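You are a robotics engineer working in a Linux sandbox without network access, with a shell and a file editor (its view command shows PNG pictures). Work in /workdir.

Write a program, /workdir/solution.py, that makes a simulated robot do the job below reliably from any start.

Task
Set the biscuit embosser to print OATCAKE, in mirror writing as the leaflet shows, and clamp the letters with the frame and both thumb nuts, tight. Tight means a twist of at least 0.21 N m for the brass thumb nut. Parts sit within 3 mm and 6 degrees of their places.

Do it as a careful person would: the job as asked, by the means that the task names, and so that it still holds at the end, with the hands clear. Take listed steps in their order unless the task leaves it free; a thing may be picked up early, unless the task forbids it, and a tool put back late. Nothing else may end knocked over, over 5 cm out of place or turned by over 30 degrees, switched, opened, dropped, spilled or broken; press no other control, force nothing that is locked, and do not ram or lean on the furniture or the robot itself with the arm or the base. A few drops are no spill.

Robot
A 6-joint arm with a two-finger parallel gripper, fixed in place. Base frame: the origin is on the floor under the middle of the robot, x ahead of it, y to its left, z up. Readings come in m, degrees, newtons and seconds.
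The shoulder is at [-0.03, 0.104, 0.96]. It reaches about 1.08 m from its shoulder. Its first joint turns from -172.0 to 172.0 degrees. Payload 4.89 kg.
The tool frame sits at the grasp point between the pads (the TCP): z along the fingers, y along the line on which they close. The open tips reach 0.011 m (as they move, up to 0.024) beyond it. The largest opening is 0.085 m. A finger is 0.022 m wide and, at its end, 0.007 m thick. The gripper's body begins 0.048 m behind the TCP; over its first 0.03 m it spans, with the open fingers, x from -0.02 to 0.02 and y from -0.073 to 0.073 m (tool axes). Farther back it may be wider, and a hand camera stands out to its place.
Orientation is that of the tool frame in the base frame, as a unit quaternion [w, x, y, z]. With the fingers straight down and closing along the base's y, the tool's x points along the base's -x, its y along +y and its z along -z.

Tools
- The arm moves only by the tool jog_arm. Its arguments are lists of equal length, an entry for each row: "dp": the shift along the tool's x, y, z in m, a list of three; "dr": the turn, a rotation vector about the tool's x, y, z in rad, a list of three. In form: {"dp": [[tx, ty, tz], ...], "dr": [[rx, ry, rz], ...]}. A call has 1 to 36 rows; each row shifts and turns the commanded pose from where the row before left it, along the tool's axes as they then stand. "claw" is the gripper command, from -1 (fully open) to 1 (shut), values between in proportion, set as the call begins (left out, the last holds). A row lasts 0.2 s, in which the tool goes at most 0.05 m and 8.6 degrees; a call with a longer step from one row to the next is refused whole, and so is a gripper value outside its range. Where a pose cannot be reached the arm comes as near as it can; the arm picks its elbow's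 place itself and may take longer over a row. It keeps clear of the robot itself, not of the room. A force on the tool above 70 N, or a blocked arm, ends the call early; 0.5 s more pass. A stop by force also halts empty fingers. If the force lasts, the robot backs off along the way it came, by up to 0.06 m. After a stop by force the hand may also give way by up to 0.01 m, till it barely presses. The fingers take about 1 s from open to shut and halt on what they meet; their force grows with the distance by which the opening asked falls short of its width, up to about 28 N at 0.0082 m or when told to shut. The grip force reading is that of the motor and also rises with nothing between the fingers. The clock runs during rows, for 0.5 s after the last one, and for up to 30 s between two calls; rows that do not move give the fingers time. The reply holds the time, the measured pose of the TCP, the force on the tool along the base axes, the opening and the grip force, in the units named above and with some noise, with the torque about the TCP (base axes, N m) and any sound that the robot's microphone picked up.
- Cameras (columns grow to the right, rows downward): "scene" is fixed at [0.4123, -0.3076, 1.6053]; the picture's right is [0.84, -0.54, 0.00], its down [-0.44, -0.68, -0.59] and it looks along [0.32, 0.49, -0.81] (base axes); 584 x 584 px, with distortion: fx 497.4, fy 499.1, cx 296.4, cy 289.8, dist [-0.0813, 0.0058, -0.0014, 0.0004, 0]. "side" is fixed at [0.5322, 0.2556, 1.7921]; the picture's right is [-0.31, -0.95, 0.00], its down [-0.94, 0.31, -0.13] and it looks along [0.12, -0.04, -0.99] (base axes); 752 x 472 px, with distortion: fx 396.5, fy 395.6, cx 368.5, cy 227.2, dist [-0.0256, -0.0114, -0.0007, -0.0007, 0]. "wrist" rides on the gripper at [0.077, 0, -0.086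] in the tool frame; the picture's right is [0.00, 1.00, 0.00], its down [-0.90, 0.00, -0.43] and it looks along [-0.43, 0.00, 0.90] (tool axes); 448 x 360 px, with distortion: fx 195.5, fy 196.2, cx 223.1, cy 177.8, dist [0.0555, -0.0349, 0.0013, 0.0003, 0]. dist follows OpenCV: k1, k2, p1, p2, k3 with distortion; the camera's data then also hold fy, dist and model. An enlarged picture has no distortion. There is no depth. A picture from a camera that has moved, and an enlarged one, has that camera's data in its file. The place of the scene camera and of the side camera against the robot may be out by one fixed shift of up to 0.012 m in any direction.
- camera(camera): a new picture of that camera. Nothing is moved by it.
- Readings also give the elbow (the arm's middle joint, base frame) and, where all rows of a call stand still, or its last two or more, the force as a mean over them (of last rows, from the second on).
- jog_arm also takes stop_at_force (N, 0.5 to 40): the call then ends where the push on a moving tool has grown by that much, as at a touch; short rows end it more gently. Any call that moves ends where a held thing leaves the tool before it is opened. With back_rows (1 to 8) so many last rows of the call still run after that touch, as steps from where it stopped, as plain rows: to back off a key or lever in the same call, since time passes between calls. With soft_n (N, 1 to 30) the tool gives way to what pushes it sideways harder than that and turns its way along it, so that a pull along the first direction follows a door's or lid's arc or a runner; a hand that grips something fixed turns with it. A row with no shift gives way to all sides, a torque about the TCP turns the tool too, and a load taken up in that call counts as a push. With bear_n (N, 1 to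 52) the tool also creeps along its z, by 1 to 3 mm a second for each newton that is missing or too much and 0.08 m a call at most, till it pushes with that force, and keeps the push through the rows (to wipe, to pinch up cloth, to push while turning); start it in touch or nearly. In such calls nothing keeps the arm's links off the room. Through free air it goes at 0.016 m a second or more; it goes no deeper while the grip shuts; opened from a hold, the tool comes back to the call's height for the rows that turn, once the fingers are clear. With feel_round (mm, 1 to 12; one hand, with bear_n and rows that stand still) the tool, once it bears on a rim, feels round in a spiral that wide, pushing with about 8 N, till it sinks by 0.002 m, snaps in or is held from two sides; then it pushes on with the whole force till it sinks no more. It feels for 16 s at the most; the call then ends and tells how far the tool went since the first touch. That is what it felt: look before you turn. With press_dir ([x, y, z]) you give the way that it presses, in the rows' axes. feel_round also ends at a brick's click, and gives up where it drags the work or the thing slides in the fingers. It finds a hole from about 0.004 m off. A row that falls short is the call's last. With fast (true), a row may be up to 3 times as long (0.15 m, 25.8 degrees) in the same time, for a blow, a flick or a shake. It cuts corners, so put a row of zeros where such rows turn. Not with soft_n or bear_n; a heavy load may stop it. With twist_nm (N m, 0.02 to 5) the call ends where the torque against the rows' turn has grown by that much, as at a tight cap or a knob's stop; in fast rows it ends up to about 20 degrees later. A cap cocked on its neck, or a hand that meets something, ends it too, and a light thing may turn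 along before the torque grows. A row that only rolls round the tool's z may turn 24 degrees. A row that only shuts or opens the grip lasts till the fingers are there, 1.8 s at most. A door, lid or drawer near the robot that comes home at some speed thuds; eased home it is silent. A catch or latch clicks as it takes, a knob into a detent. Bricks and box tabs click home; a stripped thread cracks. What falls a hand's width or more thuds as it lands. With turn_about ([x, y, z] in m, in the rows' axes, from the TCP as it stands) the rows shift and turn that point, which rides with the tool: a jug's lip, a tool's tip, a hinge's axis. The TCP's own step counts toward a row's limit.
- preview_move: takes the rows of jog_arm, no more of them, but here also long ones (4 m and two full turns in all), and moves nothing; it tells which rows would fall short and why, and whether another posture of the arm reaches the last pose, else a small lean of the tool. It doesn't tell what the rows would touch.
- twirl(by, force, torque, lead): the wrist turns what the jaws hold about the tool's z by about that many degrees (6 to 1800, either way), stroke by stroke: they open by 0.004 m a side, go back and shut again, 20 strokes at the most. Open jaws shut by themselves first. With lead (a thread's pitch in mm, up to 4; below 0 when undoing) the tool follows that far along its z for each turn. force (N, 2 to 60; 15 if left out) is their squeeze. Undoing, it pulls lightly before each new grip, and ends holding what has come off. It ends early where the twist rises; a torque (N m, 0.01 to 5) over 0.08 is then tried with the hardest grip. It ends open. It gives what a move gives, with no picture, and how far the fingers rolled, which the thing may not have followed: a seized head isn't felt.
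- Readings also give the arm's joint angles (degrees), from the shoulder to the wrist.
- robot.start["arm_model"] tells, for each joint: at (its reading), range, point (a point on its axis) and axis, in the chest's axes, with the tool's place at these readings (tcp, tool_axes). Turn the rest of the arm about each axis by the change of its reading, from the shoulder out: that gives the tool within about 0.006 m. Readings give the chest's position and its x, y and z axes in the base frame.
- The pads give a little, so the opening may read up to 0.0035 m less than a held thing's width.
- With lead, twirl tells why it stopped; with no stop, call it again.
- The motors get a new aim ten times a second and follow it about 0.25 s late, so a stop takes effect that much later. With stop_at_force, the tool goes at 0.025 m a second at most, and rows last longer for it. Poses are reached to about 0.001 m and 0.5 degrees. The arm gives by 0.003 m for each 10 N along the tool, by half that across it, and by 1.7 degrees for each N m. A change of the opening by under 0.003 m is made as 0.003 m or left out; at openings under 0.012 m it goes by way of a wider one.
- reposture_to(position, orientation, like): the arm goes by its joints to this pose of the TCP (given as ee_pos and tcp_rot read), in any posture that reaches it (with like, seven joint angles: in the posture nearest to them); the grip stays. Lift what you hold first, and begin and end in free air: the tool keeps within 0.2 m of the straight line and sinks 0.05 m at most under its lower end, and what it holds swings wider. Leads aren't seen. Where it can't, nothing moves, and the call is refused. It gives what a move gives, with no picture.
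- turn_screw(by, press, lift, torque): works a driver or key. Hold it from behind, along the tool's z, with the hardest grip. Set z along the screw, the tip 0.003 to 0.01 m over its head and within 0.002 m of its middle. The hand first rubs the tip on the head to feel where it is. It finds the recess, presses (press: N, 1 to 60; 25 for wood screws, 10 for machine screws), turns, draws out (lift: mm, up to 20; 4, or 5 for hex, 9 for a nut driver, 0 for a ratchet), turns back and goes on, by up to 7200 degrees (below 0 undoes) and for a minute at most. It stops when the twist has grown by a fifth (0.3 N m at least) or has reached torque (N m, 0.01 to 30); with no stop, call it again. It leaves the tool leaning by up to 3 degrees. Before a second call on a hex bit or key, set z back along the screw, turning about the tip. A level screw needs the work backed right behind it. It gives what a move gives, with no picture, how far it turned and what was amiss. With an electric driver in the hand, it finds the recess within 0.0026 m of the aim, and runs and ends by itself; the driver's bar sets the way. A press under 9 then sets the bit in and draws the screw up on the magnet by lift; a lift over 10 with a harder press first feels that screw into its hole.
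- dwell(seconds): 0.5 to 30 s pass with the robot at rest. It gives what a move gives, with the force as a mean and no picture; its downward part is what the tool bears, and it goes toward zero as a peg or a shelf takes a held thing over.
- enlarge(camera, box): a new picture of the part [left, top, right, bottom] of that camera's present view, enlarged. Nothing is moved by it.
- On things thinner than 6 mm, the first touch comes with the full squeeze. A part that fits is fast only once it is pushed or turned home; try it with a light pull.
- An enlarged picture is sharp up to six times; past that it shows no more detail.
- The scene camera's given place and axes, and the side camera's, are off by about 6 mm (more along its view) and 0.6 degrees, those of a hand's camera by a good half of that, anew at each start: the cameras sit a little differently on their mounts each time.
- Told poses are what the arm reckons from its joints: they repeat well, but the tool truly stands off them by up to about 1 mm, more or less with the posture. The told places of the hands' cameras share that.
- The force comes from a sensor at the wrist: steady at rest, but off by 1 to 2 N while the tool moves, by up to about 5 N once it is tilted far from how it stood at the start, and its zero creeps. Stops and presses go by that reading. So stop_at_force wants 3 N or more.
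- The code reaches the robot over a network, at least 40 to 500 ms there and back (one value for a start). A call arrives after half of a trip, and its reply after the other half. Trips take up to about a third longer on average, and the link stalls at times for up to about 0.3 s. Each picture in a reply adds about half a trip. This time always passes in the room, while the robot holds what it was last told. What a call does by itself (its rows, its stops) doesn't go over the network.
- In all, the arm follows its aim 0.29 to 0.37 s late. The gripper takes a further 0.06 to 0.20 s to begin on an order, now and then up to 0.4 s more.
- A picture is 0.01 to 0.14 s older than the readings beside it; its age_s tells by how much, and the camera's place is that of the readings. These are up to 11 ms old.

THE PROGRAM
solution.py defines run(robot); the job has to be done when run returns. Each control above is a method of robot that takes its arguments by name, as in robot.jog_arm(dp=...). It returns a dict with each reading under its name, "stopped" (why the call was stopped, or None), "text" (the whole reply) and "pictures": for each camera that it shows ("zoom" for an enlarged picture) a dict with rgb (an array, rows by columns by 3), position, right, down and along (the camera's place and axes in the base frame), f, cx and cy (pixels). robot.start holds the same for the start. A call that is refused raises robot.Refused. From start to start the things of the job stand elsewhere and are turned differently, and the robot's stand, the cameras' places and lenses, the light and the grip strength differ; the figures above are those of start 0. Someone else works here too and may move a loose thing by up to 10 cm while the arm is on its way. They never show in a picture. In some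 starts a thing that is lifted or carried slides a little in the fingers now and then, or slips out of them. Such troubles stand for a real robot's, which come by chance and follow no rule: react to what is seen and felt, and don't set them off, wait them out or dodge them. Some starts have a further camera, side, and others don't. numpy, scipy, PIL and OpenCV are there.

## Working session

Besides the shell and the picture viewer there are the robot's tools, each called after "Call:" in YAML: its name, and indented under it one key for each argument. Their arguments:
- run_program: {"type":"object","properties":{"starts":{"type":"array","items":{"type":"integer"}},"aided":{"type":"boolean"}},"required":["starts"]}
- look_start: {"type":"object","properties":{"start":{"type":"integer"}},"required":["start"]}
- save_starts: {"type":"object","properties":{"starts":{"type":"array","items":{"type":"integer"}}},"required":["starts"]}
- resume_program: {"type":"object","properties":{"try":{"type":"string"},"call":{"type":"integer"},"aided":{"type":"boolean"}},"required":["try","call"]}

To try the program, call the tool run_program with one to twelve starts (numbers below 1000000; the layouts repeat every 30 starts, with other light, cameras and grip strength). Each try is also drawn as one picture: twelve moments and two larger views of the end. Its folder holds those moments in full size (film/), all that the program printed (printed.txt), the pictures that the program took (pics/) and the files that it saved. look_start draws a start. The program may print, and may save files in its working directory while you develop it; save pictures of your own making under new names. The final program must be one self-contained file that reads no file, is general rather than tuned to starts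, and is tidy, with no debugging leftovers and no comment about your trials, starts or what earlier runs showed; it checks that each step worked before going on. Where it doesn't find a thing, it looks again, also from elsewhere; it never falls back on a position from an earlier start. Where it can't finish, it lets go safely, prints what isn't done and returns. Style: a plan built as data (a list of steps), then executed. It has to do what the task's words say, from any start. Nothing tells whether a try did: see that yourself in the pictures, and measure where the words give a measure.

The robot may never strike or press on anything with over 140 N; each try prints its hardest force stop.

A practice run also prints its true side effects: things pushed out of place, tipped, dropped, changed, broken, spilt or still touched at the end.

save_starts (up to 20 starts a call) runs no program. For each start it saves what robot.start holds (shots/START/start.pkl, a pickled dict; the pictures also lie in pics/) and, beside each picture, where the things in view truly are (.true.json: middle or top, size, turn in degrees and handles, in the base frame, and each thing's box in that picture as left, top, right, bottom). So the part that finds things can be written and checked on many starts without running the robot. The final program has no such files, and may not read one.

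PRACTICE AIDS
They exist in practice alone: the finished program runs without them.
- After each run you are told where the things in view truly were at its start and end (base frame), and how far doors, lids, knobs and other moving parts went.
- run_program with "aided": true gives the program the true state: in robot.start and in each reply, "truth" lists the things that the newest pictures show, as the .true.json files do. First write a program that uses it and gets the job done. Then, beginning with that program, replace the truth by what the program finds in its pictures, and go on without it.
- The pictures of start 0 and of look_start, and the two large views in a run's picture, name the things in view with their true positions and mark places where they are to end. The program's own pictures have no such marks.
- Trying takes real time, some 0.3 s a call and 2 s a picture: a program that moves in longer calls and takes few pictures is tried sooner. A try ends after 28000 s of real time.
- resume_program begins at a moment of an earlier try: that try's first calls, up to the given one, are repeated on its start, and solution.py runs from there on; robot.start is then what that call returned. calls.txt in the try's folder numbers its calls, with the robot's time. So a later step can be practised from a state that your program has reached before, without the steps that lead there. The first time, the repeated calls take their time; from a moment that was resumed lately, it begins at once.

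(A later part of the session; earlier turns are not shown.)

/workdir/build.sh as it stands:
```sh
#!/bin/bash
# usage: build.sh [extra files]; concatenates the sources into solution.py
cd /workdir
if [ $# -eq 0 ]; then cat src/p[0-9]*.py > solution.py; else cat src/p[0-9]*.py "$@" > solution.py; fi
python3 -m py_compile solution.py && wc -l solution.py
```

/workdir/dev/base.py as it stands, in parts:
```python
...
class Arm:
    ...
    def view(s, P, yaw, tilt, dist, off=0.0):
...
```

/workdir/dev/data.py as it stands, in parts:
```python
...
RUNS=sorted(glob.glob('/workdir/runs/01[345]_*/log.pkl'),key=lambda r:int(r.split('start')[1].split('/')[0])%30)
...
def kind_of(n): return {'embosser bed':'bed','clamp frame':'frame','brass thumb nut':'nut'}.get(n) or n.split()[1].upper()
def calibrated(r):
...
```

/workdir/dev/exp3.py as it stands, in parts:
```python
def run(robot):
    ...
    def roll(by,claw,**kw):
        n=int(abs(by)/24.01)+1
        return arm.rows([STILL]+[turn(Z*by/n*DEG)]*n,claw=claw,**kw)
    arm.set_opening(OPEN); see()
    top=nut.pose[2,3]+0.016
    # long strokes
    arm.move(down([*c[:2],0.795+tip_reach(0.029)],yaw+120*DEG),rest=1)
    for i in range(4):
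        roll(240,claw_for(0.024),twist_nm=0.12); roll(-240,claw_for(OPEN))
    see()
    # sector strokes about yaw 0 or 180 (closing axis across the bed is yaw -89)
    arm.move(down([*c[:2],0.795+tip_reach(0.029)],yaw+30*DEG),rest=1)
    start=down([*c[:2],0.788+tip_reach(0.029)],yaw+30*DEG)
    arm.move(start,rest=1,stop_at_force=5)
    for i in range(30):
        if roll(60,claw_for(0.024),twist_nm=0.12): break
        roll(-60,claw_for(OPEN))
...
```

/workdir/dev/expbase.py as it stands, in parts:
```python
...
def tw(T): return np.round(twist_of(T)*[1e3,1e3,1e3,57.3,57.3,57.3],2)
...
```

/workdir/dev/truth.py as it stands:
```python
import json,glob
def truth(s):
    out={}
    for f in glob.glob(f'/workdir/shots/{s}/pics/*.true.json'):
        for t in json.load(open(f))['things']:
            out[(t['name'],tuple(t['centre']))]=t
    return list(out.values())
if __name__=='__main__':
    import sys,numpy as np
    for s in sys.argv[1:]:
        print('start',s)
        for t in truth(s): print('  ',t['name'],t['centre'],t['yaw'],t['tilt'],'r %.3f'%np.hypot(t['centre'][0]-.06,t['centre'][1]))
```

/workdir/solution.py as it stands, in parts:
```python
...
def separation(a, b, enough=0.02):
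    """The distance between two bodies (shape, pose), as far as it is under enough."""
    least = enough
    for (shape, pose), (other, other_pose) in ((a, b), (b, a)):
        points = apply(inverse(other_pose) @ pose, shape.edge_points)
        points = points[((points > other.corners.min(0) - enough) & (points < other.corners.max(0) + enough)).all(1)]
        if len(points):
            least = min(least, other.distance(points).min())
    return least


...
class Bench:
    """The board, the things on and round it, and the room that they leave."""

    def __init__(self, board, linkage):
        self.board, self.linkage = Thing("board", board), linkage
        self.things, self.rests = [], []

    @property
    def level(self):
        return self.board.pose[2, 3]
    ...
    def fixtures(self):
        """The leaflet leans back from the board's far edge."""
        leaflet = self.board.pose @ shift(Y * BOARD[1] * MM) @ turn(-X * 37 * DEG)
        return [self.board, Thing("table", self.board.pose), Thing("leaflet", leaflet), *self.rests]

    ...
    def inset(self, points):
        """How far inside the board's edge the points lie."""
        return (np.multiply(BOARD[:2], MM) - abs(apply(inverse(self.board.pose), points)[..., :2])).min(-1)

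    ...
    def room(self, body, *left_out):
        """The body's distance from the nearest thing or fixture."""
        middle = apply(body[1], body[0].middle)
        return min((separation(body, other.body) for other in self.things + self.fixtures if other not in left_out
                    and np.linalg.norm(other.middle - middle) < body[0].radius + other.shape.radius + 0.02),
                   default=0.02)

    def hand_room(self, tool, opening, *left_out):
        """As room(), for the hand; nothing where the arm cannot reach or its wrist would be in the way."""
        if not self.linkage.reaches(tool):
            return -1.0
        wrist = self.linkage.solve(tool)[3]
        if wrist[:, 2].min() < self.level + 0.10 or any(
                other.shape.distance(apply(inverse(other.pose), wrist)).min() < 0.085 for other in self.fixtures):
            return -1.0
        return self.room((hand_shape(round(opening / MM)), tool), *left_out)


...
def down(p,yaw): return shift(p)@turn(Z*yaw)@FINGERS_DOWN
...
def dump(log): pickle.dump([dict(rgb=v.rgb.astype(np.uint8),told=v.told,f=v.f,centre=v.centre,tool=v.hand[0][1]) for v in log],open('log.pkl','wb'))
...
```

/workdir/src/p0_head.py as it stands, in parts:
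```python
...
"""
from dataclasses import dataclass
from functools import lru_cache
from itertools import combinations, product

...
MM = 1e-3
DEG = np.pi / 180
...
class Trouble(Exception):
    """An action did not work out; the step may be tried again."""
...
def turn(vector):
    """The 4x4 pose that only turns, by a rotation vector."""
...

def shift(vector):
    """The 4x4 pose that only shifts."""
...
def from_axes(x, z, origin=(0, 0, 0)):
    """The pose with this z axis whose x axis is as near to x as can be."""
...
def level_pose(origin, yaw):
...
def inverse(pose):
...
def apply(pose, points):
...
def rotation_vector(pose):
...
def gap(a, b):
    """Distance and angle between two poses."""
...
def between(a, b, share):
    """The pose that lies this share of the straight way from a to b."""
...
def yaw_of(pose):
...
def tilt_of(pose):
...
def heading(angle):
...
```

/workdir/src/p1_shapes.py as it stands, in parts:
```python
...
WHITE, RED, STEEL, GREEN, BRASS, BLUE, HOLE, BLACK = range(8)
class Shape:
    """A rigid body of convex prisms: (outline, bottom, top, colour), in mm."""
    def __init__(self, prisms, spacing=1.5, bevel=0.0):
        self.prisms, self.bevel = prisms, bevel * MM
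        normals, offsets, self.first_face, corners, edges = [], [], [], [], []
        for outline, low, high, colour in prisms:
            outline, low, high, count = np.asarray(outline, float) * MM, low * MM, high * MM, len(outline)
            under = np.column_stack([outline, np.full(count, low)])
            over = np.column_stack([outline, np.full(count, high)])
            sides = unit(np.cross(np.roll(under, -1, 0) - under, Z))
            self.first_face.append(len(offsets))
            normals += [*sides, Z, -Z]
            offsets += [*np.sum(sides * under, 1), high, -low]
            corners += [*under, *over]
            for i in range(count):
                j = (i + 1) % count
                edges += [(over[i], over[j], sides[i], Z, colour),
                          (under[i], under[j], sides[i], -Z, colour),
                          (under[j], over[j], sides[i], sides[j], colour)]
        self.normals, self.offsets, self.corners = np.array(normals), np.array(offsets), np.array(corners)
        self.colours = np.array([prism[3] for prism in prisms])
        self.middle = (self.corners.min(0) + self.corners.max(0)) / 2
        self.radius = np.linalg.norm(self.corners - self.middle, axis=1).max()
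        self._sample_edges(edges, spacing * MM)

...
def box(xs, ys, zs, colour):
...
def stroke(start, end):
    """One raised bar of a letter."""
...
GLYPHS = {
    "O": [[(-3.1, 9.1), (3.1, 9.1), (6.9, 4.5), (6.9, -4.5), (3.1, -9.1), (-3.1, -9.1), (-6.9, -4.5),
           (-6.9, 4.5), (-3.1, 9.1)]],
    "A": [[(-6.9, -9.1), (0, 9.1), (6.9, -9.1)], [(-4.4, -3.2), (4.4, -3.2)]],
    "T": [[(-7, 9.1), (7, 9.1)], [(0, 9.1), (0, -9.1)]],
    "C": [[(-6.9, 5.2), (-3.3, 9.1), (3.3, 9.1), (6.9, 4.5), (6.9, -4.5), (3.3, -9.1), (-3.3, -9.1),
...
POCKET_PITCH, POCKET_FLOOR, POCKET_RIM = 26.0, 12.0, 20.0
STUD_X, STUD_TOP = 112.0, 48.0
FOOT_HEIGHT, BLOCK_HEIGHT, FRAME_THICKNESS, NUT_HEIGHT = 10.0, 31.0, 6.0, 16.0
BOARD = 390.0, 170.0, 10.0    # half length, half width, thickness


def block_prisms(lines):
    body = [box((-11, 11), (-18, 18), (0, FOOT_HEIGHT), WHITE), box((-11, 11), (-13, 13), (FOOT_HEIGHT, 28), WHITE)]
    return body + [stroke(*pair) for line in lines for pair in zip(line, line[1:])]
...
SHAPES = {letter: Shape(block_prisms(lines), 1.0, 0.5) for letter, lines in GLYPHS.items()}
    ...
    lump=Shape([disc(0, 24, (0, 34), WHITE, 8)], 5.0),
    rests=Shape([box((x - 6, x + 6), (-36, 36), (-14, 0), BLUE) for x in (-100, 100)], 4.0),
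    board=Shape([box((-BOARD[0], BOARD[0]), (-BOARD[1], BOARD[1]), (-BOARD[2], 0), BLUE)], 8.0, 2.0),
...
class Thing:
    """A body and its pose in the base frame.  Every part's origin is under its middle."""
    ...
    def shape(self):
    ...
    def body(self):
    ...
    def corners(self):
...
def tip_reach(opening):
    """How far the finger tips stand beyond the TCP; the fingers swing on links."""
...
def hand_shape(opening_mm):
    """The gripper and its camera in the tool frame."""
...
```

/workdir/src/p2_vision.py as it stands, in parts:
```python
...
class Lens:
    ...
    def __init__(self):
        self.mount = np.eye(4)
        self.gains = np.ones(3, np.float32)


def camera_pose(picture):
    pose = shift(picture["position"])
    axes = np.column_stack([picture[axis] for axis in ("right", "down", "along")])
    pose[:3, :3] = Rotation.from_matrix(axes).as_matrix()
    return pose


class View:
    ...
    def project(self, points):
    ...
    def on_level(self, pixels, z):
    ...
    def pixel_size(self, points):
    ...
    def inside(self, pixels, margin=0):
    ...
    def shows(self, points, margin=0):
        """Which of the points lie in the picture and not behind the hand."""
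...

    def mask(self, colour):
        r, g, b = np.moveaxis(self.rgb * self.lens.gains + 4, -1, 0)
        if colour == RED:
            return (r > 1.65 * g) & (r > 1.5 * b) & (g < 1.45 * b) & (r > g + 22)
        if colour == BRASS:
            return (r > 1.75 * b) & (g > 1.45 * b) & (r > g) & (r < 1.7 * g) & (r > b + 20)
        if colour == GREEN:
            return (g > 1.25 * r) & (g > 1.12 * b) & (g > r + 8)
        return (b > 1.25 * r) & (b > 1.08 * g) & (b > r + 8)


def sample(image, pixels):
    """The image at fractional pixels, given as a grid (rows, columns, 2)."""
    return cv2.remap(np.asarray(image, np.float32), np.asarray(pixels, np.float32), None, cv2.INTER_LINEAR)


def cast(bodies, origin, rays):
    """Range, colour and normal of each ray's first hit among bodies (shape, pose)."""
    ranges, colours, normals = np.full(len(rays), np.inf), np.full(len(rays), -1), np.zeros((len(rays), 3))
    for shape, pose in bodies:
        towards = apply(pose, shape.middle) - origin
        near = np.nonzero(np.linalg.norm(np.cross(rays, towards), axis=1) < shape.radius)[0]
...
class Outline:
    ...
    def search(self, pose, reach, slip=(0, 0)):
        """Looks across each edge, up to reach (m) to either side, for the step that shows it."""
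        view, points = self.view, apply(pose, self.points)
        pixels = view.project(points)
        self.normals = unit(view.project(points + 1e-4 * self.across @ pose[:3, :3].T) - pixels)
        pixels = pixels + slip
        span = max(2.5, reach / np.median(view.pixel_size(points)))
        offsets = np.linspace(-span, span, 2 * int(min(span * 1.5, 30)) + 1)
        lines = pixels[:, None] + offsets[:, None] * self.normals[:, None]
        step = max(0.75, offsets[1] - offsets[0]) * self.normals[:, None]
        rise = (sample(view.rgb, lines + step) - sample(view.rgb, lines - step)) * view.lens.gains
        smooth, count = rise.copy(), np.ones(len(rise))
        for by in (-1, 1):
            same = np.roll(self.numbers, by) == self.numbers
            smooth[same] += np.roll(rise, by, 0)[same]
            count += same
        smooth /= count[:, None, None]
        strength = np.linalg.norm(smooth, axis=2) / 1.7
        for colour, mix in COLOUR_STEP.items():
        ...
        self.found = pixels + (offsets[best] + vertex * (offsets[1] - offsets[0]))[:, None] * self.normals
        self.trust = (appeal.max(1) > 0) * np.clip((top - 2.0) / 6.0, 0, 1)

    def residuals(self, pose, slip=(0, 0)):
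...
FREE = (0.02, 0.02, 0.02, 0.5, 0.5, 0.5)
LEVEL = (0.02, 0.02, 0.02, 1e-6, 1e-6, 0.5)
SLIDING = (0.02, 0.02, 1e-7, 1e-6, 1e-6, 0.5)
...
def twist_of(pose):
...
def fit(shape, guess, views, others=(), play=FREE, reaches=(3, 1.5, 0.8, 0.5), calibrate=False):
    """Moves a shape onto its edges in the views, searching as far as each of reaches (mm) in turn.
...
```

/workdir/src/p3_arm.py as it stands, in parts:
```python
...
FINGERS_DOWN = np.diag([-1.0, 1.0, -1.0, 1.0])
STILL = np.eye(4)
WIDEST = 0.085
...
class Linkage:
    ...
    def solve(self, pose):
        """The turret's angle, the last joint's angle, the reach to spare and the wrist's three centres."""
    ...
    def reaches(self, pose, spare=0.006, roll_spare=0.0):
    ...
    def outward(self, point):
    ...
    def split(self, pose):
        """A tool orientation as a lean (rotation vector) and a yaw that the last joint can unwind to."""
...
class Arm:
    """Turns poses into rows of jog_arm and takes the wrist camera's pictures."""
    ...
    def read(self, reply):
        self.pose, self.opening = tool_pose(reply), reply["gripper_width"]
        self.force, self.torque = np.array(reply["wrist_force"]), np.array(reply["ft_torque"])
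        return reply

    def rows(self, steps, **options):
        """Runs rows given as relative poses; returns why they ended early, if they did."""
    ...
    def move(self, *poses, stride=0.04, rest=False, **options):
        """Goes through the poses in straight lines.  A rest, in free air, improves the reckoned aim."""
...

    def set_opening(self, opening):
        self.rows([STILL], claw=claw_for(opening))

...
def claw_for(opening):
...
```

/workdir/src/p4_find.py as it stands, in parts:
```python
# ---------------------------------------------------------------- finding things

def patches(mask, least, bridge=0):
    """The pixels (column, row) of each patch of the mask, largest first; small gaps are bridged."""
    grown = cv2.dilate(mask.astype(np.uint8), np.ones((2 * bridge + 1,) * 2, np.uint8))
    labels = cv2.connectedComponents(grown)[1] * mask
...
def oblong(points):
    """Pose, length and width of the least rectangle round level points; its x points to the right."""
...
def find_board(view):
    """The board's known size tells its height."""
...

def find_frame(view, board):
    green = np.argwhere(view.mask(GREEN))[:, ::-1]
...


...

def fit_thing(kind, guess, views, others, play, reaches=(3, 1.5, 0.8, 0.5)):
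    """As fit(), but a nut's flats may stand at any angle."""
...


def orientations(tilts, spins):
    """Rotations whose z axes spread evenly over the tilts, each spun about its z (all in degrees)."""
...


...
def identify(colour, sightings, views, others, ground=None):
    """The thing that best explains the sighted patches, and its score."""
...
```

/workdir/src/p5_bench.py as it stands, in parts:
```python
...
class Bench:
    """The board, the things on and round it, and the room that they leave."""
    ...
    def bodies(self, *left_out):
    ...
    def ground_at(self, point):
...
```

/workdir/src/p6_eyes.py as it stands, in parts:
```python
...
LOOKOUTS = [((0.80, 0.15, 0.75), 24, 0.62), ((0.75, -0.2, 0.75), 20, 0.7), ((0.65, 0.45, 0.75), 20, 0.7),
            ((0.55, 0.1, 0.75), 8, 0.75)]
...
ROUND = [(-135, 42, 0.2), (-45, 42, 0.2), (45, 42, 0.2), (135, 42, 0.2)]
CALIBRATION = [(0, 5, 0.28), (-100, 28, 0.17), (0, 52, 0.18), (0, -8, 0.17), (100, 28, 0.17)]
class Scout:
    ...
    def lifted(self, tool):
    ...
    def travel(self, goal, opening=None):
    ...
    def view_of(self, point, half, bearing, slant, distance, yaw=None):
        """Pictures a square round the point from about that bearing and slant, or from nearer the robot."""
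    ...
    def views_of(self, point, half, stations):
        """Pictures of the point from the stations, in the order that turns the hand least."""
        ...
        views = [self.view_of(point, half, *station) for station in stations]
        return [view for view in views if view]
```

View /tmp/s.png

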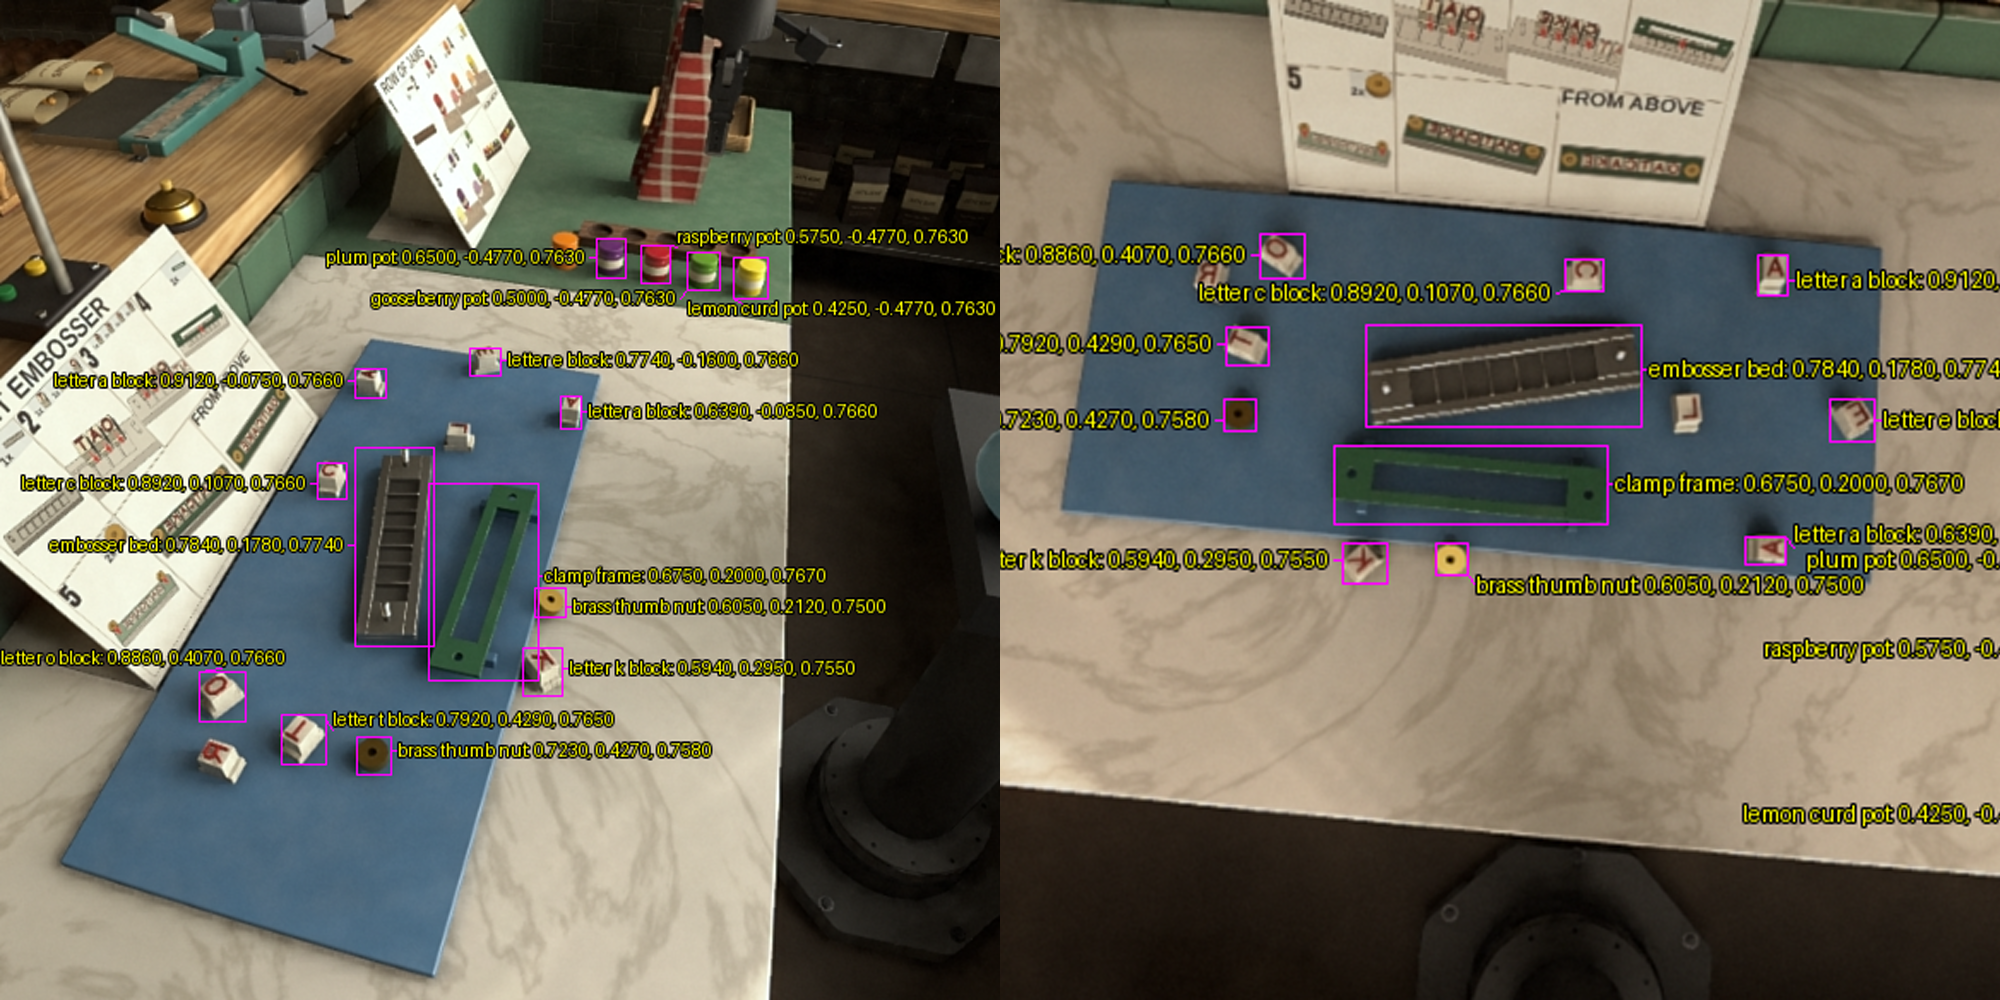

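```bash
cd /workdir && python3 - <<'E'
import re
def sub(path,old,new):
    s=open(path).read(); assert s.count(old)==1,(path,old,s.count(old)); open(path,'w').write(s.replace(old,new))
sub('src/p2_vision.py','''        self.gains = np.ones(3, np.float32)
''','''        self.gains = np.ones(3, np.float32)

    def balance(self, view):
        """Takes the pale table top, which fills much of a wide view, as grey."""
        pixels = view.rgb.reshape(-1, 3)
        brightness = pixels.sum(1)
        low, high = np.percentile(brightness, (60, 85))
        self.gains = np.float32(190 / np.median(pixels[(brightness >= low) & (brightness <= high)], axis=0))
''')
s=open('src/p2_vision.py').read()
a=s.index('    def mask(self, colour):'); b=s.index('def sample(')
s=s[:a]+'''    def mask(self, colour):
        r, g, b = np.moveaxis(self.rgb * self.lens.gains + 4, -1, 0)
        warm, yellow = r / g, g / b
        return {RED: (warm > 1.42) & (yellow < 1.35) & (r > g + 15),
                BRASS: (yellow > 1.42) & (warm > 1.0) & (warm < 1.8) & (g > b + 10),
                GREEN: (warm < 0.82) & (yellow > 1.03),
                BLUE: (warm < 0.9) & (yellow < 0.9),
                WHITE: (abs(warm - 1) < 0.08) & (abs(yellow - 1) < 0.08) & (g > 110)}[colour]

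    def hidden_by(self, things, margin):
        """The pixels within the things' hulls or a margin (m) round them."""
        mask = np.zeros(self.rgb.shape[:2], np.uint8)
        for thing in things:
            if self.pixel_size(thing.corners).min() > 0.02 / self.f:
                hull = cv2.convexHull(np.int32(np.round(self.project(thing.corners))))
                cv2.fillConvexPoly(mask, hull, 1)
                cv2.polylines(mask, [hull], True, 1, 1 + int(2 * margin / self.pixel_size(thing.middle)))
        return mask > 0


'''+s[b:]
open('src/p2_vision.py','w').write(s)
sub('src/p2_vision.py','''        self.trust = (appeal.max(1) > 0) * np.clip((top - 2.0) / 6.0, 0, 1)
''','''        light = np.clip((sample(view.rgb, lines) * view.lens.gains).max((1, 2)) / 110, 0.4, 1)
        self.trust = (appeal.max(1) > 0) * np.clip((top / light - 2.0) / 6.0, 0, 1)
''')
s=open('src/p4_find.py').read()
a=s.index('def find_frame('); b=s.index('def fit_thing(')
s=s[:a]+'''def top_view(views, masks, board, height):
    """A map of the masks at a height over the board, and each of its cells in the board's frame."""
    steps = np.arange(-260, 260) * MAP_CELL
    cells = np.stack([*np.meshgrid(steps, steps), np.full((len(steps),) * 2, height)], -1)
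    pixels = [view.project(apply(board, cells)) for view in views]
    seen = sum(view.inside(where) for view, where in zip(views, pixels))
    return sum(sample(mask, where) for mask, where in zip(masks, pixels)) / np.maximum(seen, 1), cells


def find_frame(views, board):
    green, cells = top_view(views, [view.mask(GREEN) for view in views], board, 0.018)
    near = (abs(cells[..., 0]) < (BOARD[0] + 60) * MM) & (cells[..., 1] < BOARD[1] * MM)
    for patch in patches((green > 0.4) & near, 500, 3):
        guess, length, width = oblong(apply(board, cells[patch[:, 1], patch[:, 0]]))
        if abs(length - 256) < 30 and width < 80:
            return guess @ shift(-Z * FRAME_THICKNESS * MM)
    return None


def find_bed(views, board):
    """The bed is where a bar of its size covers most of what is neither board nor frame."""
    other, cells = top_view(views, [~(view.mask(BLUE) | view.mask(GREEN)) for view in views], board, 0.018)
    other[(abs(cells[..., :2]) > (np.array(BOARD[:2]) - 5) * MM).any(-1)] = 0
    best, found = 0.5, None
    for angle in np.arange(-90, 90, 1.5) * DEG:
        points = apply(turn(Z * angle), cells)
        cover = sample(other, (points - cells[0, 0])[..., :2] / MAP_CELL)
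        merit = 2 * cv2.blur(cover, (130, 30)) - 1.25 * cv2.blur(cover, (140, 42))
        if merit.max() > best:
            best, found = merit.max(), board @ level_pose(points.reshape(-1, 3)[merit.argmax()] * (1, 1, 0), angle)
    return found


'''+s[b:]
s=s.replace('''# ---------------------------------------------------------------- finding things
''','''# ---------------------------------------------------------------- finding things

MAP_CELL = 2 * MM

''')
open('src/p4_find.py','w').write(s)
E
cd dev; cat > c3.py <<'E'
from data import *
def err(thing,T,off):
    best=min((t for t in T if t['name'].startswith(('letter','brass'))),key=lambda t:np.linalg.norm(np.array(t['centre'])+off-thing.middle))
    d=thing.middle-off-best['centre']
    if np.linalg.norm(d)>0.02: return '(spare?)'
    k=kind_of(best['name']); dy=(yaw_of(thing.pose)/DEG-best['yaw']+180)%360-180
    if k=='O': dy=(dy+90)%180-90
    if k=='nut': dy=0
    bad=k!=thing.kind or np.linalg.norm(d)>0.0025 or (abs(dy)>3 and best['tilt']<3) or abs(tilt_of(thing.pose)/DEG-best['tilt'])>3
    return ('BAD %s %s dy %.0f tilt %.0f/%d'%(k,np.round(d*1e3,1),dy,tilt_of(thing.pose)/DEG,best['tilt'])) if bad else ''
if __name__=='__main__':
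  for r in RUNS:
    s,lens,V,T,C=calibrated(r); t0=time.time(); views=V['tile']
    T=T+[t for t in truth(s%30) if t['name'] in('letter l block','letter r block')]
    off=C['frame'][:3,3]-[*[t for t in T if 'frame' in t['name']][0]['centre'][:2],.764]
    b=shift([0,0,C['bed'][2,3]-C['board'][2,3]])@C['board']
    f=find_frame(views,b); g=find_bed(views,b)
    g2,sb=fit(SHAPES['bed'],g,views,play=LEVEL,reaches=(6,3,1.5,.8))
    out=['frame',tw(inverse(C['frame'])@f)[[0,1,5]],'bed',tw(inverse(C['bed'])@g)[[0,1,5]],tw(inverse(C['bed'])@g2)[[0,1,5]]]
    bench=Bench(b,None); bench.things=[Thing('bed',C['bed']),Thing('frame',C['frame'])]
    for colour in (RED,BRASS):
        while True:
            S=[]
            for v in views:
                for px in patches(v.mask(colour)&~v.hidden_by(bench.things[2:],3*MM),25,2):
                    P=v.on_level(px.mean(0),bench.level+0.015); loc=apply(inverse(b),P)
                    if abs(loc[0])<0.48 and -0.33<loc[1]<0.172: S.append((v,px,P))
            if not S: break
            v,px,P=max(S,key=lambda e:len(e[1])*(0.1+e[0].inside(e[1],3).all()))
            P=v.on_level(px.mean(0),bench.level+(0.025 if colour==RED else 0.008))
            th,sc=identify(colour,[(v,px)],[w for w in views if w.inside(w.project(P))],bench.bodies(),bench.ground_at(P))
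            out+=['| %s %.2f'%(th.kind,sc),err(th,T,off)]
            bench.things.append(th if sc>0.6 else Thing('lump',shift([*P[:2],bench.level-0.005])))
            if len(bench.things)>18: break
    print(s,*out,'%.1fs'%(time.time()-t0))
E
python3 c3.py
```

```text
0 frame [-0.59  1.1   0.04] bed [ 0.45  0.41 -0.01] [-0.47  1.44  0.02] | E 0.94  | R 0.88 (spare?) | K 0.88  | A 0.88  | A 0.91  | O 0.88  | L 0.92 (spare?) | C 0.86  | T 0.88  | nut 0.61 BAD nut [-2.1 -0.2 -3.1] dy 0 tilt 0/19 | nut 0.34 BAD nut [ 5.3  1.2 -3.1] dy 0 tilt 0/18 4.1s
31 frame [-1.1   0.5  -0.17] bed [ 1.57  1.99 -0.35] [ 0.52 -0.24 -0.06] | E 1.00  | R 0.89 (spare?) | O 0.75  | T 0.96  | A 0.87  | K 0.99  | L 0.93  | A 0.86  | C 0.83  | nut 0.78  | nut 0.46 BAD nut [-2.   1.2 -2.5] dy 0 tilt 0/19 3.4s
32 frame [-0.93  0.01 -0.18] bed [ 0.96  1.15 -0.45] [ 0.25 -0.15 -0.01] | O 0.83  | A 0.92  | R 0.90 (spare?) | K 0.88  | E 0.87  | A 0.87  | L 0.91  | C 0.84  | T 0.89  | nut 0.92  | nut 0.88 BAD nut [-2.4  0.3 -2.2] dy 0 tilt 0/18 3.4s
33 frame [-0.46  1.19  0.13] bed [0.31 1.76 0.25] [-0.12  2.59  0.19] | A 0.97  | E 0.95  | R 0.83 (spare?) | L 0.81 (spare?) | A 0.82  | O 0.79  | T 0.96  | K 0.87  | C 0.88  | nut 0.93  | nut 0.98  3.5s
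34 frame [-1.01  1.11 -0.1 ] bed [ 1.47  0.43 -0.71] [ 1.74  3.69 -0.07] | K 0.86  | A 0.90  | T 0.90  | R 0.86 (spare?) | A 0.93  | O 0.81  | L 0.81 (spare?) | C 0.79  | E 0.87  | nut 0.82  | nut 0.93  4.1s
35 frame [-0.55  0.97  0.12] bed [0.05 1.19 0.06] [-0.39  2.78 -0.13] | A 0.92  | R 0.88 (spare?) | A 0.85  | E 0.89  | O 0.89  | K 0.94  | T 0.80  | L 0.92  | C 0.83  | nut 0.90  | nut 0.93  3.6s
37 frame [ 0.86  0.55 -0.03] bed [ 0.15  2.92 -0.66] [ 0.58 -0.23 -0.25] | R 0.88 (spare?) | O 0.85  | A 0.81  | E 0.88  | T 0.94  | L 0.92  | C 0.83  | A 0.89  | T 0.18 (spare?) | nut 0.87  | nut 0.94  3.8s
38 frame [-0.12  1.21 -0.06] bed [1.87 0.61 0.02] [0.07 0.82 0.13] | R 0.86 (spare?) | E 0.84  | O 0.86  | T 0.77  | K 0.93  | L 0.92  | A 0.88  | C 0.80  | T 0.14 BAD A [-12.7  11.5   3.7] dy -174 tilt 0/90 | nut 1.00 BAD nut [-1.5 -0.1 -2.8] dy 0 tilt 0/16 | nut 0.86  3.6s
39 frame [-0.63  1.02  0.05] bed [ 0.49  1.06 -0.06] [-0.22  2.9  -0.06] | A 0.82  | R 0.86 (spare?) | K 0.89  | T 0.79  | C 0.82  | O 0.83  | L 0.79 (spare?) | E 0.89  | A 0.86  | nut 0.64 BAD nut [-2.5 -0.5 -1.8] dy 0 tilt 0/18 | nut 0.97  3.5s
10 frame [-0.3   0.74  0.06] bed [0.53 0.69 0.03] [-0.12  0.22 -0.34] | A 0.85  | R 0.89 (spare?) | E 0.89  | C 0.83  | O 0.73  | A 0.82  | L 0.86 (spare?) | T 0.79  | T 0.33 BAD K [-13.8   4.3   4.8] dy 0 tilt 0/90 | nut 0.99  | nut 0.27 BAD nut [ 0.9 -0.1 -5.7] dy 0 tilt 0/90 3.9s
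41 frame [ 0.28  0.61 -0.05] bed [ 0.35  0.63 -0.11] [-0.12  2.69  0.02] | A 0.91  | R 0.89 (spare?) | O 0.88  | T 0.79  | L 0.79 (spare?) | A 0.86  | E 0.83  | K 0.92  | C 0.83  | nut 0.87  | nut 0.88  3.7s
42 frame [-0.56  0.81  0.04] bed [ 0.35 -0.13  0.  ] [-0.01 -0.06  0.03] | A 0.99  | R 0.88 (spare?) | E 0.85  | O 0.82  | K 0.96  | L 0.92 (spare?) | A 0.88  | T 0.81  | C 0.79  | nut 0.78  | nut 0.89  3.5s
43 frame [0.86 1.35 0.  ] bed [-0.74  0.98 -0.56] [-0.18 -0.2   0.11] | A 0.89  | O 0.85  | R 0.87 (spare?) | E 0.85  | T 0.81  | C 0.77  | A 0.97  | K 0.38 BAD K [-4.7  2.  -6.5] dy 8 tilt 0/23 | L 0.92  | nut 0.83  | nut 0.93  3.5s
14 frame [-0.21  0.96  0.06] bed [ 2.3  -0.64 -0.91] [0.6  1.19 0.16] | R 0.86 (spare?) | E 0.92  | A 0.86  | C 0.88  | O 0.78  | A 0.78  | T 0.86  | L 0.92 (spare?) | K 0.77 BAD K [-5.5  0.2 -5. ] dy 4 tilt 0/21 | nut 0.51 BAD nut [-0.7 -0.6 -4.5] dy 0 tilt 0/53 | nut 0.60 BAD nut [-1.9 -0.  -4.5] dy 0 tilt 0/50 3.4s
45 frame [-0.48  0.37  0.11] bed [ 1.28  2.65 -0.1 ] [ 0.39  0.29 -0.07] | O 0.95  | C 0.90  | R 0.87 (spare?) | A 0.85  | K 0.97  | T 0.86  | E 0.89  | L 0.85 (spare?) | A 0.50 BAD A [-6.7  0.1 -6.5] dy -4 tilt 0/28 | nut 0.87  | nut 0.91  3.7s
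```

```bash
cd /workdir && python3 - <<'E'
s=open('src/p4_find.py').read()
a=s.index('def fit_thing('); b=s.index('def orientations(')
s=s[:a]+'''# A nut's flats may stand at any angle, and the bed's long edges are easily taken for one another.
FIRST_TRIES = {"nut": [turn(Z * angle * DEG) for angle in (0, 10, 20)],
               "bed": [shift(Y * by * MM) for by in (0, -2, 2)]}


def fit_thing(kind, guess, views, others, play, reaches=(3, 1.5, 0.8, 0.5)):
    """As fit(), but the best of a few tries where one could mislead."""
    return max((fit(SHAPES[kind], guess @ step, views, others, play, reaches)
                for step in FIRST_TRIES.get(kind, [np.eye(4)])), key=lambda result: result[1])


'''+s[b:]
open('src/p4_find.py','w').write(s)
E
cd dev; cat > c4.py <<'E'
from data import *
from c3 import err
for r in RUNS:
    s,lens,V,T,C=calibrated(r); t0=time.time(); views=V['tile']
    off=C['frame'][:3,3]-[*[t for t in T if 'frame' in t['name']][0]['centre'][:2],.764]
    b=shift([0,0,C['frame'][2,3]-0.014-C['board'][2,3]])@C['board']
    g=find_bed(views,b)
    tb=[t for t in T if 'bed' in t['name']][0]; bed=level_pose(np.array([*tb['centre'][:2],0.75])+off,(tb['yaw']%180-180)*DEG)
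    g2,sb=fit_thing('bed',g,V['bed'],[],SLIDING)
    g3,sb3=fit_thing('bed',g2,V['bed'],[],LEVEL,(1.5,.8,.5))
    out=['bed',tw(inverse(bed)@g2)[[0,1,2,5]],'%.2f'%sb,tw(inverse(bed)@g3)[[0,1,2,5]],'%.2f'%sb3]
    for tag,vs in V.items():
        if tag.startswith('round'):
            P=np.array(eval(tag[tag.index('['):]))+[.004,-.005,.005]; colour=RED if 'letter' in tag else BRASS
            S=[]
            for v in vs:
                near=[px for px in patches(v.mask(colour),60,6) if np.linalg.norm(px.mean(0)-v.project(P))*v.pixel_size(P)<0.03]
                if near: S.append((v,near[0]))
            th,sc=identify(colour,S,vs,[])
            out+=['| %d %s %.2f'%(len(S),th.kind,sc),'tilt %.0f'%(tilt_of(th.pose)/DEG),'low %.1f'%(th.corners[:,2].min()*1e3),err(th,T,off)]
    print(s,*out,'%.1fs'%(time.time()-t0))
E
python3 c4.py
```

```text
0 bed [ 0.1   0.07  0.   -0.02] 0.82 [ 0.14  0.06  0.05 -0.02] 0.81 | 4 nut 0.97 tilt 18 low 738.9  | 4 nut 0.94 tilt 18 low 738.9  5.5s
31 bed [ 0.4   0.46 -0.   -0.15] 0.76 [ 0.3   0.59 -0.5  -0.13] 0.77 | 4 nut 0.95 tilt 18 low 739.2  3.7s
32 bed [-0.16  0.03 -0.    0.42] 0.85 [-0.17  0.05 -0.21  0.43] 0.85 | 4 nut 0.97 tilt 18 low 739.7  4.0s
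33 bed [-0.11  0.32 -0.   -0.11] 0.83 [ 0.03 -0.24  0.52  0.05] 0.84 1.8s
34 bed [-0.08  0.38 -0.    0.59] 0.82 [-0.24 -0.04  0.59  0.38] 0.80 1.6s
35 bed [ 0.23 -0.15  0.    0.01] 0.83 [ 0.24 -0.22  0.59  0.01] 0.84 1.5s
37 bed [ 0.4   0.14 -0.   -0.41] 0.76 [ 0.51  0.21 -0.25 -0.41] 0.77 | 2 K 0.86 tilt 90 low 739.1  3.6s
38 bed [ 0.23  0.16 -0.    0.11] 0.85 [ 0.22  0.21 -0.11  0.11] 0.85 | 3 A 0.84 tilt 90 low 738.9  | 4 nut 0.95 tilt 16 low 738.9  5.8s
39 bed [ 0.37  0.05  0.   -0.15] 0.78 [ 0.37 -0.05  0.27 -0.13] 0.78 | 4 nut 0.95 tilt 18 low 740.1  3.4s
10 bed [ 0.14  0.12  0.   -0.02] 0.83 [ 0.13  0.05  0.25 -0.01] 0.83 | 3 K 0.89 tilt 90 low 739.4  | 4 nut 0.96 tilt 90 low 738.3  5.5s
41 bed [-0.91  0.57 -0.    0.12] 0.83 [-0.88  0.76 -1.05  0.1 ] 0.81 1.8s
42 bed [ 0.32  0.29 -0.    0.1 ] 0.72 [ 0.35  0.71 -0.85  0.11] 0.72 1.8s
43 bed [-0.08  0.34  0.   -0.39] 0.74 [-0.08  0.34  0.03 -0.39] 0.74 | 4 K 0.86 tilt 23 low 738.3  4.0s
14 bed [ 3.04 -0.01  0.   -0.07] 0.70 [ 3.09 -0.06  0.34 -0.05] 0.71 | 4 K 0.92 tilt 22 low 738.6  | 4 nut 0.95 tilt 50 low 738.7  | 4 nut 0.93 tilt 53 low 738.4  7.5s
45 bed [-0.12 -0.4   0.    0.11] 0.84 [-0.15 -0.54  0.07  0.03] 0.84 | 4 A 0.89 tilt 29 low 739.3  4.0s
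```

```bash
cd /workdir && python3 - <<'E'
def sub(path,old,new):
    s=open(path).read(); assert s.count(old)==1,(path,old,s.count(old)); open(path,'w').write(s.replace(old,new))
sub('src/p0_head.py','from dataclasses import dataclass\n','from collections import Counter\nfrom dataclasses import dataclass\n')
sub('src/p1_shapes.py','''        self.colours = np.array([prism[3] for prism in prisms])
''','''        self.colours = np.array([prism[3] for prism in prisms])
        self.corner_colours = np.repeat(self.colours, [2 * len(prism[0]) for prism in prisms])
''')
sub('src/p1_shapes.py','''        self.prisms, self.bevel = prisms, bevel * MM
''','''        self.bevel = bevel * MM
''')
sub('src/p1_shapes.py','''BOARD = 390.0, 170.0, 10.0    # half length, half width, thickness
''','''BOARD = 390.0, 170.0, 10.0    # half length, half width, thickness
REST_Y, REST_HEIGHT = -110.0, 14.0    # the frame's rests on the board
WORD = "OATCAKE"
PARTS = [*WORD, "frame", "nut", "nut"]
''')
sub('src/p1_shapes.py','''rests=Shape([box((x - 6, x + 6), (-36, 36), (-14, 0), BLUE) for x in (-100, 100)], 4.0),''',
'''rests=Shape([box((x - 6, x + 6), (REST_Y - 36, REST_Y + 36), (0, REST_HEIGHT), BLUE) for x in (-100, 100)], 4.0),''')
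s=open('src/p2_vision.py').read()
a=s.index('    def mask(self, colour):'); b=s.index('def sample(')
s=s[:a]+'''    def mask(self, colour):
        r, g, b = np.moveaxis(self.rgb * self.lens.gains + 4, -1, 0)
        warm, yellow = r / g, g / b
        return {RED: (warm > 1.42) & (yellow < 1.35) & (r > g + 15),
                BRASS: (yellow > 1.42) & (warm > 1.0) & (warm < 1.8) & (g > b + 10),
                GREEN: (warm < 0.82) & (yellow > 1.03),
                BLUE: (warm < 0.9) & (yellow < 0.9)}[colour]

    def covered(self, clouds, margin):
        """The pixels within the hulls of the point clouds, or within a margin (m) round them."""
        mask = np.zeros(self.rgb.shape[:2], np.uint8)
        for points in clouds:
            if len(points) and self.pixel_size(points).min() > 0.02 / self.f:
                hull = cv2.convexHull(np.int32(np.round(self.project(points))))
                cv2.fillConvexPoly(mask, hull, 1)
                cv2.polylines(mask, [hull], True, 1, 1 + int(2 * margin / self.pixel_size(points).mean()))
        return mask > 0


'''+s[b:]
open('src/p2_vision.py','w').write(s)
sub('src/p3_arm.py','''    def set_opening(self, opening):
''','''    def roll(self, angle, pace, **options):
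        """Gives the fingers time for their order, then rolls about the tool's axis by pace for each row."""
        count = int(abs(angle) / pace) + 1
        return self.rows([STILL] + [turn(Z * angle / count)] * count, **options)

    def set_opening(self, opening):
''')
sub('src/p4_find.py','''               "bed": [shift(Y * by * MM) for by in (0, -2, 2)]}''','''               "bed": [shift(np.array(by) * MM) for by in (0 * X, -3 * X, 3 * X, -2 * Y, 2 * Y)]}''')
sub('src/p4_find.py',"and the bed's long edges are","and the bed's many parallel edges are")
E
cat > src/p5_bench.py <<'E'
# ---------------------------------------------------------------- the bench and what is in the way

CRUISE = 0.060    # above the board, clear of the studs and the nuts on them


def separation(a, b, enough=0.02):
    """The distance between two bodies (shape, pose), as far as it is under enough."""
    least = enough
    for (shape, pose), (other, other_pose) in ((a, b), (b, a)):
        points = apply(inverse(other_pose) @ pose, shape.edge_points)
        points = points[((points > other.corners.min(0) - enough) & (points < other.corners.max(0) + enough)).all(1)]
        if len(points):
            least = min(least, other.distance(points).min())
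    return least


def lowest(bodies):
    return min(apply(pose, shape.corners)[:, 2].min() for shape, pose in bodies)


def square(point, half):
    return point + np.array(list(product((-half, half), (-half, half), [0])))


class Bench:
    """The board, the things on and round it, and the room that they leave."""

    def __init__(self, board, linkage):
        self.board, self.linkage, self.things = Thing("board", board), linkage, []

    @property
    def level(self):
        return self.board.pose[2, 3]

    @property
    def fixtures(self):
        """The leaflet leans back from the board's far edge."""
        board = self.board.pose
        leaflet = board @ shift(Y * BOARD[1] * MM) @ turn(-X * 37 * DEG)
        return [self.board, Thing("table", board), Thing("rests", board), Thing("leaflet", leaflet)]

    @property
    def bed(self):
        return self.one("bed")

    def one(self, kind):
        return next((thing for thing in self.things if thing.kind == kind), None)

    def fitted(self):
        return [thing for thing in self.things if thing.seat is not None]

    def loose_parts(self):
        return [thing for thing in self.things if thing.seat is None and thing.kind in PARTS + ["blank"]]

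    def at_seat(self, seat):
        return next((thing for thing in self.fitted() if gap(thing.seat, seat)[0] < 0.0095), None)

    def missing(self):
        """The kinds of things that the job needs and that have not been found; a blank may be any letter."""
        found = Counter(thing.kind for thing in self.things)
        lacking = list((Counter(PARTS + ["bed"]) - found).elements())
        letters = [kind for kind in lacking if kind in GLYPHS]
        return [kind for kind in lacking if kind not in GLYPHS] + letters[found["blank"]:]

    def bodies(self, *left_out):
        return [thing.body for thing in self.things if thing not in left_out]

    def put_bed(self, pose):
        self.bed.pose = pose
        for thing in self.fitted():
            thing.pose = pose @ thing.seat

    def inset(self, points):
        """How far inside the board's edge the points lie."""
        return (np.multiply(BOARD[:2], MM) - abs(apply(inverse(self.board.pose), points)[..., :2])).min(-1)

    def ground_at(self, point):
        return self.level - (BOARD[2] * MM if self.inset(point) < 0 else 0)

    def in_work_area(self, point):
        """On the table round the board, but not on the leaflet with its printed parts."""
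        x, y, _ = apply(inverse(self.board.pose), point) / MM
        return abs(x) < BOARD[0] + 110 and -BOARD[1] - 170 < y < BOARD[1] + (0 if abs(x) < 240 else 100)

    def room(self, body, *left_out):
        """The body's distance from the nearest thing or fixture."""
        middle = apply(body[1], body[0].middle)
        return min((separation(body, other.body) for other in self.things + self.fixtures if other not in left_out
                    and np.linalg.norm(other.middle - middle) < body[0].radius + other.shape.radius + 0.02),
                   default=0.02)

    def hand_room(self, tool, opening, *left_out):
        """As room(), for the hand; nothing where the arm cannot reach or its wrist would be in the way."""
        if not self.linkage.reaches(tool):
            return -1.0
        wrist = self.linkage.solve(tool)[3]
        if wrist[:, 2].min() < self.level + 0.10 or any(
                other.shape.distance(apply(inverse(other.pose), wrist)).min() < 0.085 for other in self.fixtures):
            return -1.0
        return self.room((hand_shape(round(opening / MM)), tool), *left_out)

    def free_spots(self, thing, kept_clear=()):
        """Places on the board within easy reach and with room all round, the nearest to the thing first."""
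        spots = apply(self.board.pose, list(product(np.arange(-0.36, 0.37, 0.02), np.arange(-0.14, 0.15, 0.02), [0])))
        spots = spots[np.linalg.norm((spots - self.linkage.shoulder)[:, :2], axis=1) < sum(self.linkage.links) + 0.03]
        for shape, pose in [*self.bodies(thing), *kept_clear, (SHAPES["rests"], self.board.pose)]:
            spots = spots[shape.distance(apply(inverse(pose), spots + 0.01 * Z)) > 0.045]
        return spots[np.argsort(np.linalg.norm(spots - thing.middle, axis=1))]


E
python3 - <<'E'
s=open('/workdir/src/p6_eyes.py').read()
s+='''

# ---------------------------------------------------------------- taking stock

TILES = [(x, -0.19) for x in (0.375, 0.125, -0.125, -0.375)] + [(x, 0.05) for x in (-0.375, -0.125, 0.125, 0.375)]
SWEEPS = [(0, 5), (70, 28), (-70, 28)]    # the bearing and slant of each look over the tiles


class Surveyor(Scout):
    """Finds the things of the job."""

    def survey(self):
        """Looks the whole bench over, and from other sides while something is missing."""
        if self.bench is None:
            self.first_look()
        for bearing, slant in SWEEPS:
            board = self.bench.board.pose
            views = [self.view_of(apply(board, (x, y, 0.01)), 0.14, bearing, slant, 0.37, yaw_of(board) + np.pi / 2)
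                     for x, y in TILES]
            self.take_stock([view for view in views if view])
            if not self.bench.missing():
                return
        raise Trouble("not found: " + ", ".join(self.bench.missing()))

    def first_look(self):
        """Finds the board, and calibrates the camera's mount on one end of the frame."""
        lens = self.arm.lens
        for point, slant, distance in LOOKOUTS:
            view = self.view_of(np.array(point), 0.5, 0, slant, distance, 0)
            if view is None:
                continue
            lens.balance(view)
            board = find_board(view)
            guess = None if board is None else find_frame([view], board)
            if guess is None:
                continue
            self.bench = Bench(board, self.linkage)
            views = self.views_of(apply(guess, (0.095, 0, 0.006)), 0.05, CALIBRATION)
            for play in (LEVEL, FREE) if len(views) > 3 else ():
                frame, score = fit(SHAPES["frame"], guess, views, (), play, (12, 7, 4, 2, 1, 0.6), calibrate=True)
                if score > 0.8:
                    board[2, 3] = frame[2, 3] - REST_HEIGHT * MM
                    return
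                lens.mount = np.eye(4)
            self.bench = None
        raise Trouble("not found: the board with the frame on it")

    def take_stock(self, views):
        bench = self.bench
        board = fit(SHAPES["board"], bench.board.pose, views, play=LEVEL, reaches=(20, 10, 5, 2))[0]
        if abs(board[2, 3] - bench.level) < 7 * MM:
            board[2, 3] = bench.level
        bench.board.pose = board
        bench.things = [thing for thing in bench.things if thing.kind == "bed" or thing.seat is not None]
        self.locate_frame(views)
        if not self.frame_fitted():
            self.locate_bed(views)
        self.locate_parts(RED, views)
        self.locate_parts(BRASS, views)
        if any(kind in GLYPHS for kind in bench.missing()):
            self.locate_parts(WHITE, views)

    def frame_fitted(self):
        return any(thing.kind == "frame" for thing in self.bench.fitted())

    def locate_frame(self, views):
        """A fitted frame shows where the bed under it is."""
        bench, known = self.bench, self.bench.one("frame")
        guess = find_frame(views, bench.board.pose)
        if guess is None:
            return
        tries = [fit(SHAPES["frame"], shift(Z * by * MM) @ guess, views, bench.bodies(known, bench.bed), play,
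                     (8, 4, 2, 1)) for play, by in product((LEVEL, FREE), (0, 12))]
        pose, score = max(tries, key=lambda result: result[1] + 0.05 * (tilt_of(result[0]) < 0.1 * DEG))
        if known and abs(pose[2, 3] - known.pose[2, 3]) < 5 * MM:
            half_turns = np.round((yaw_of(known.pose) - yaw_of(pose)) / np.pi)
            bench.put_bed(level_pose((*pose[:2, 3], bench.level), yaw_of(pose) + half_turns * np.pi
                                     - yaw_of(known.seat)))
        elif score > 0.4:
            bench.things = [thing for thing in bench.things if thing.kind not in ("frame", "nut")]
            bench.things.append(Thing("frame", pose))

    def locate_bed(self, views):
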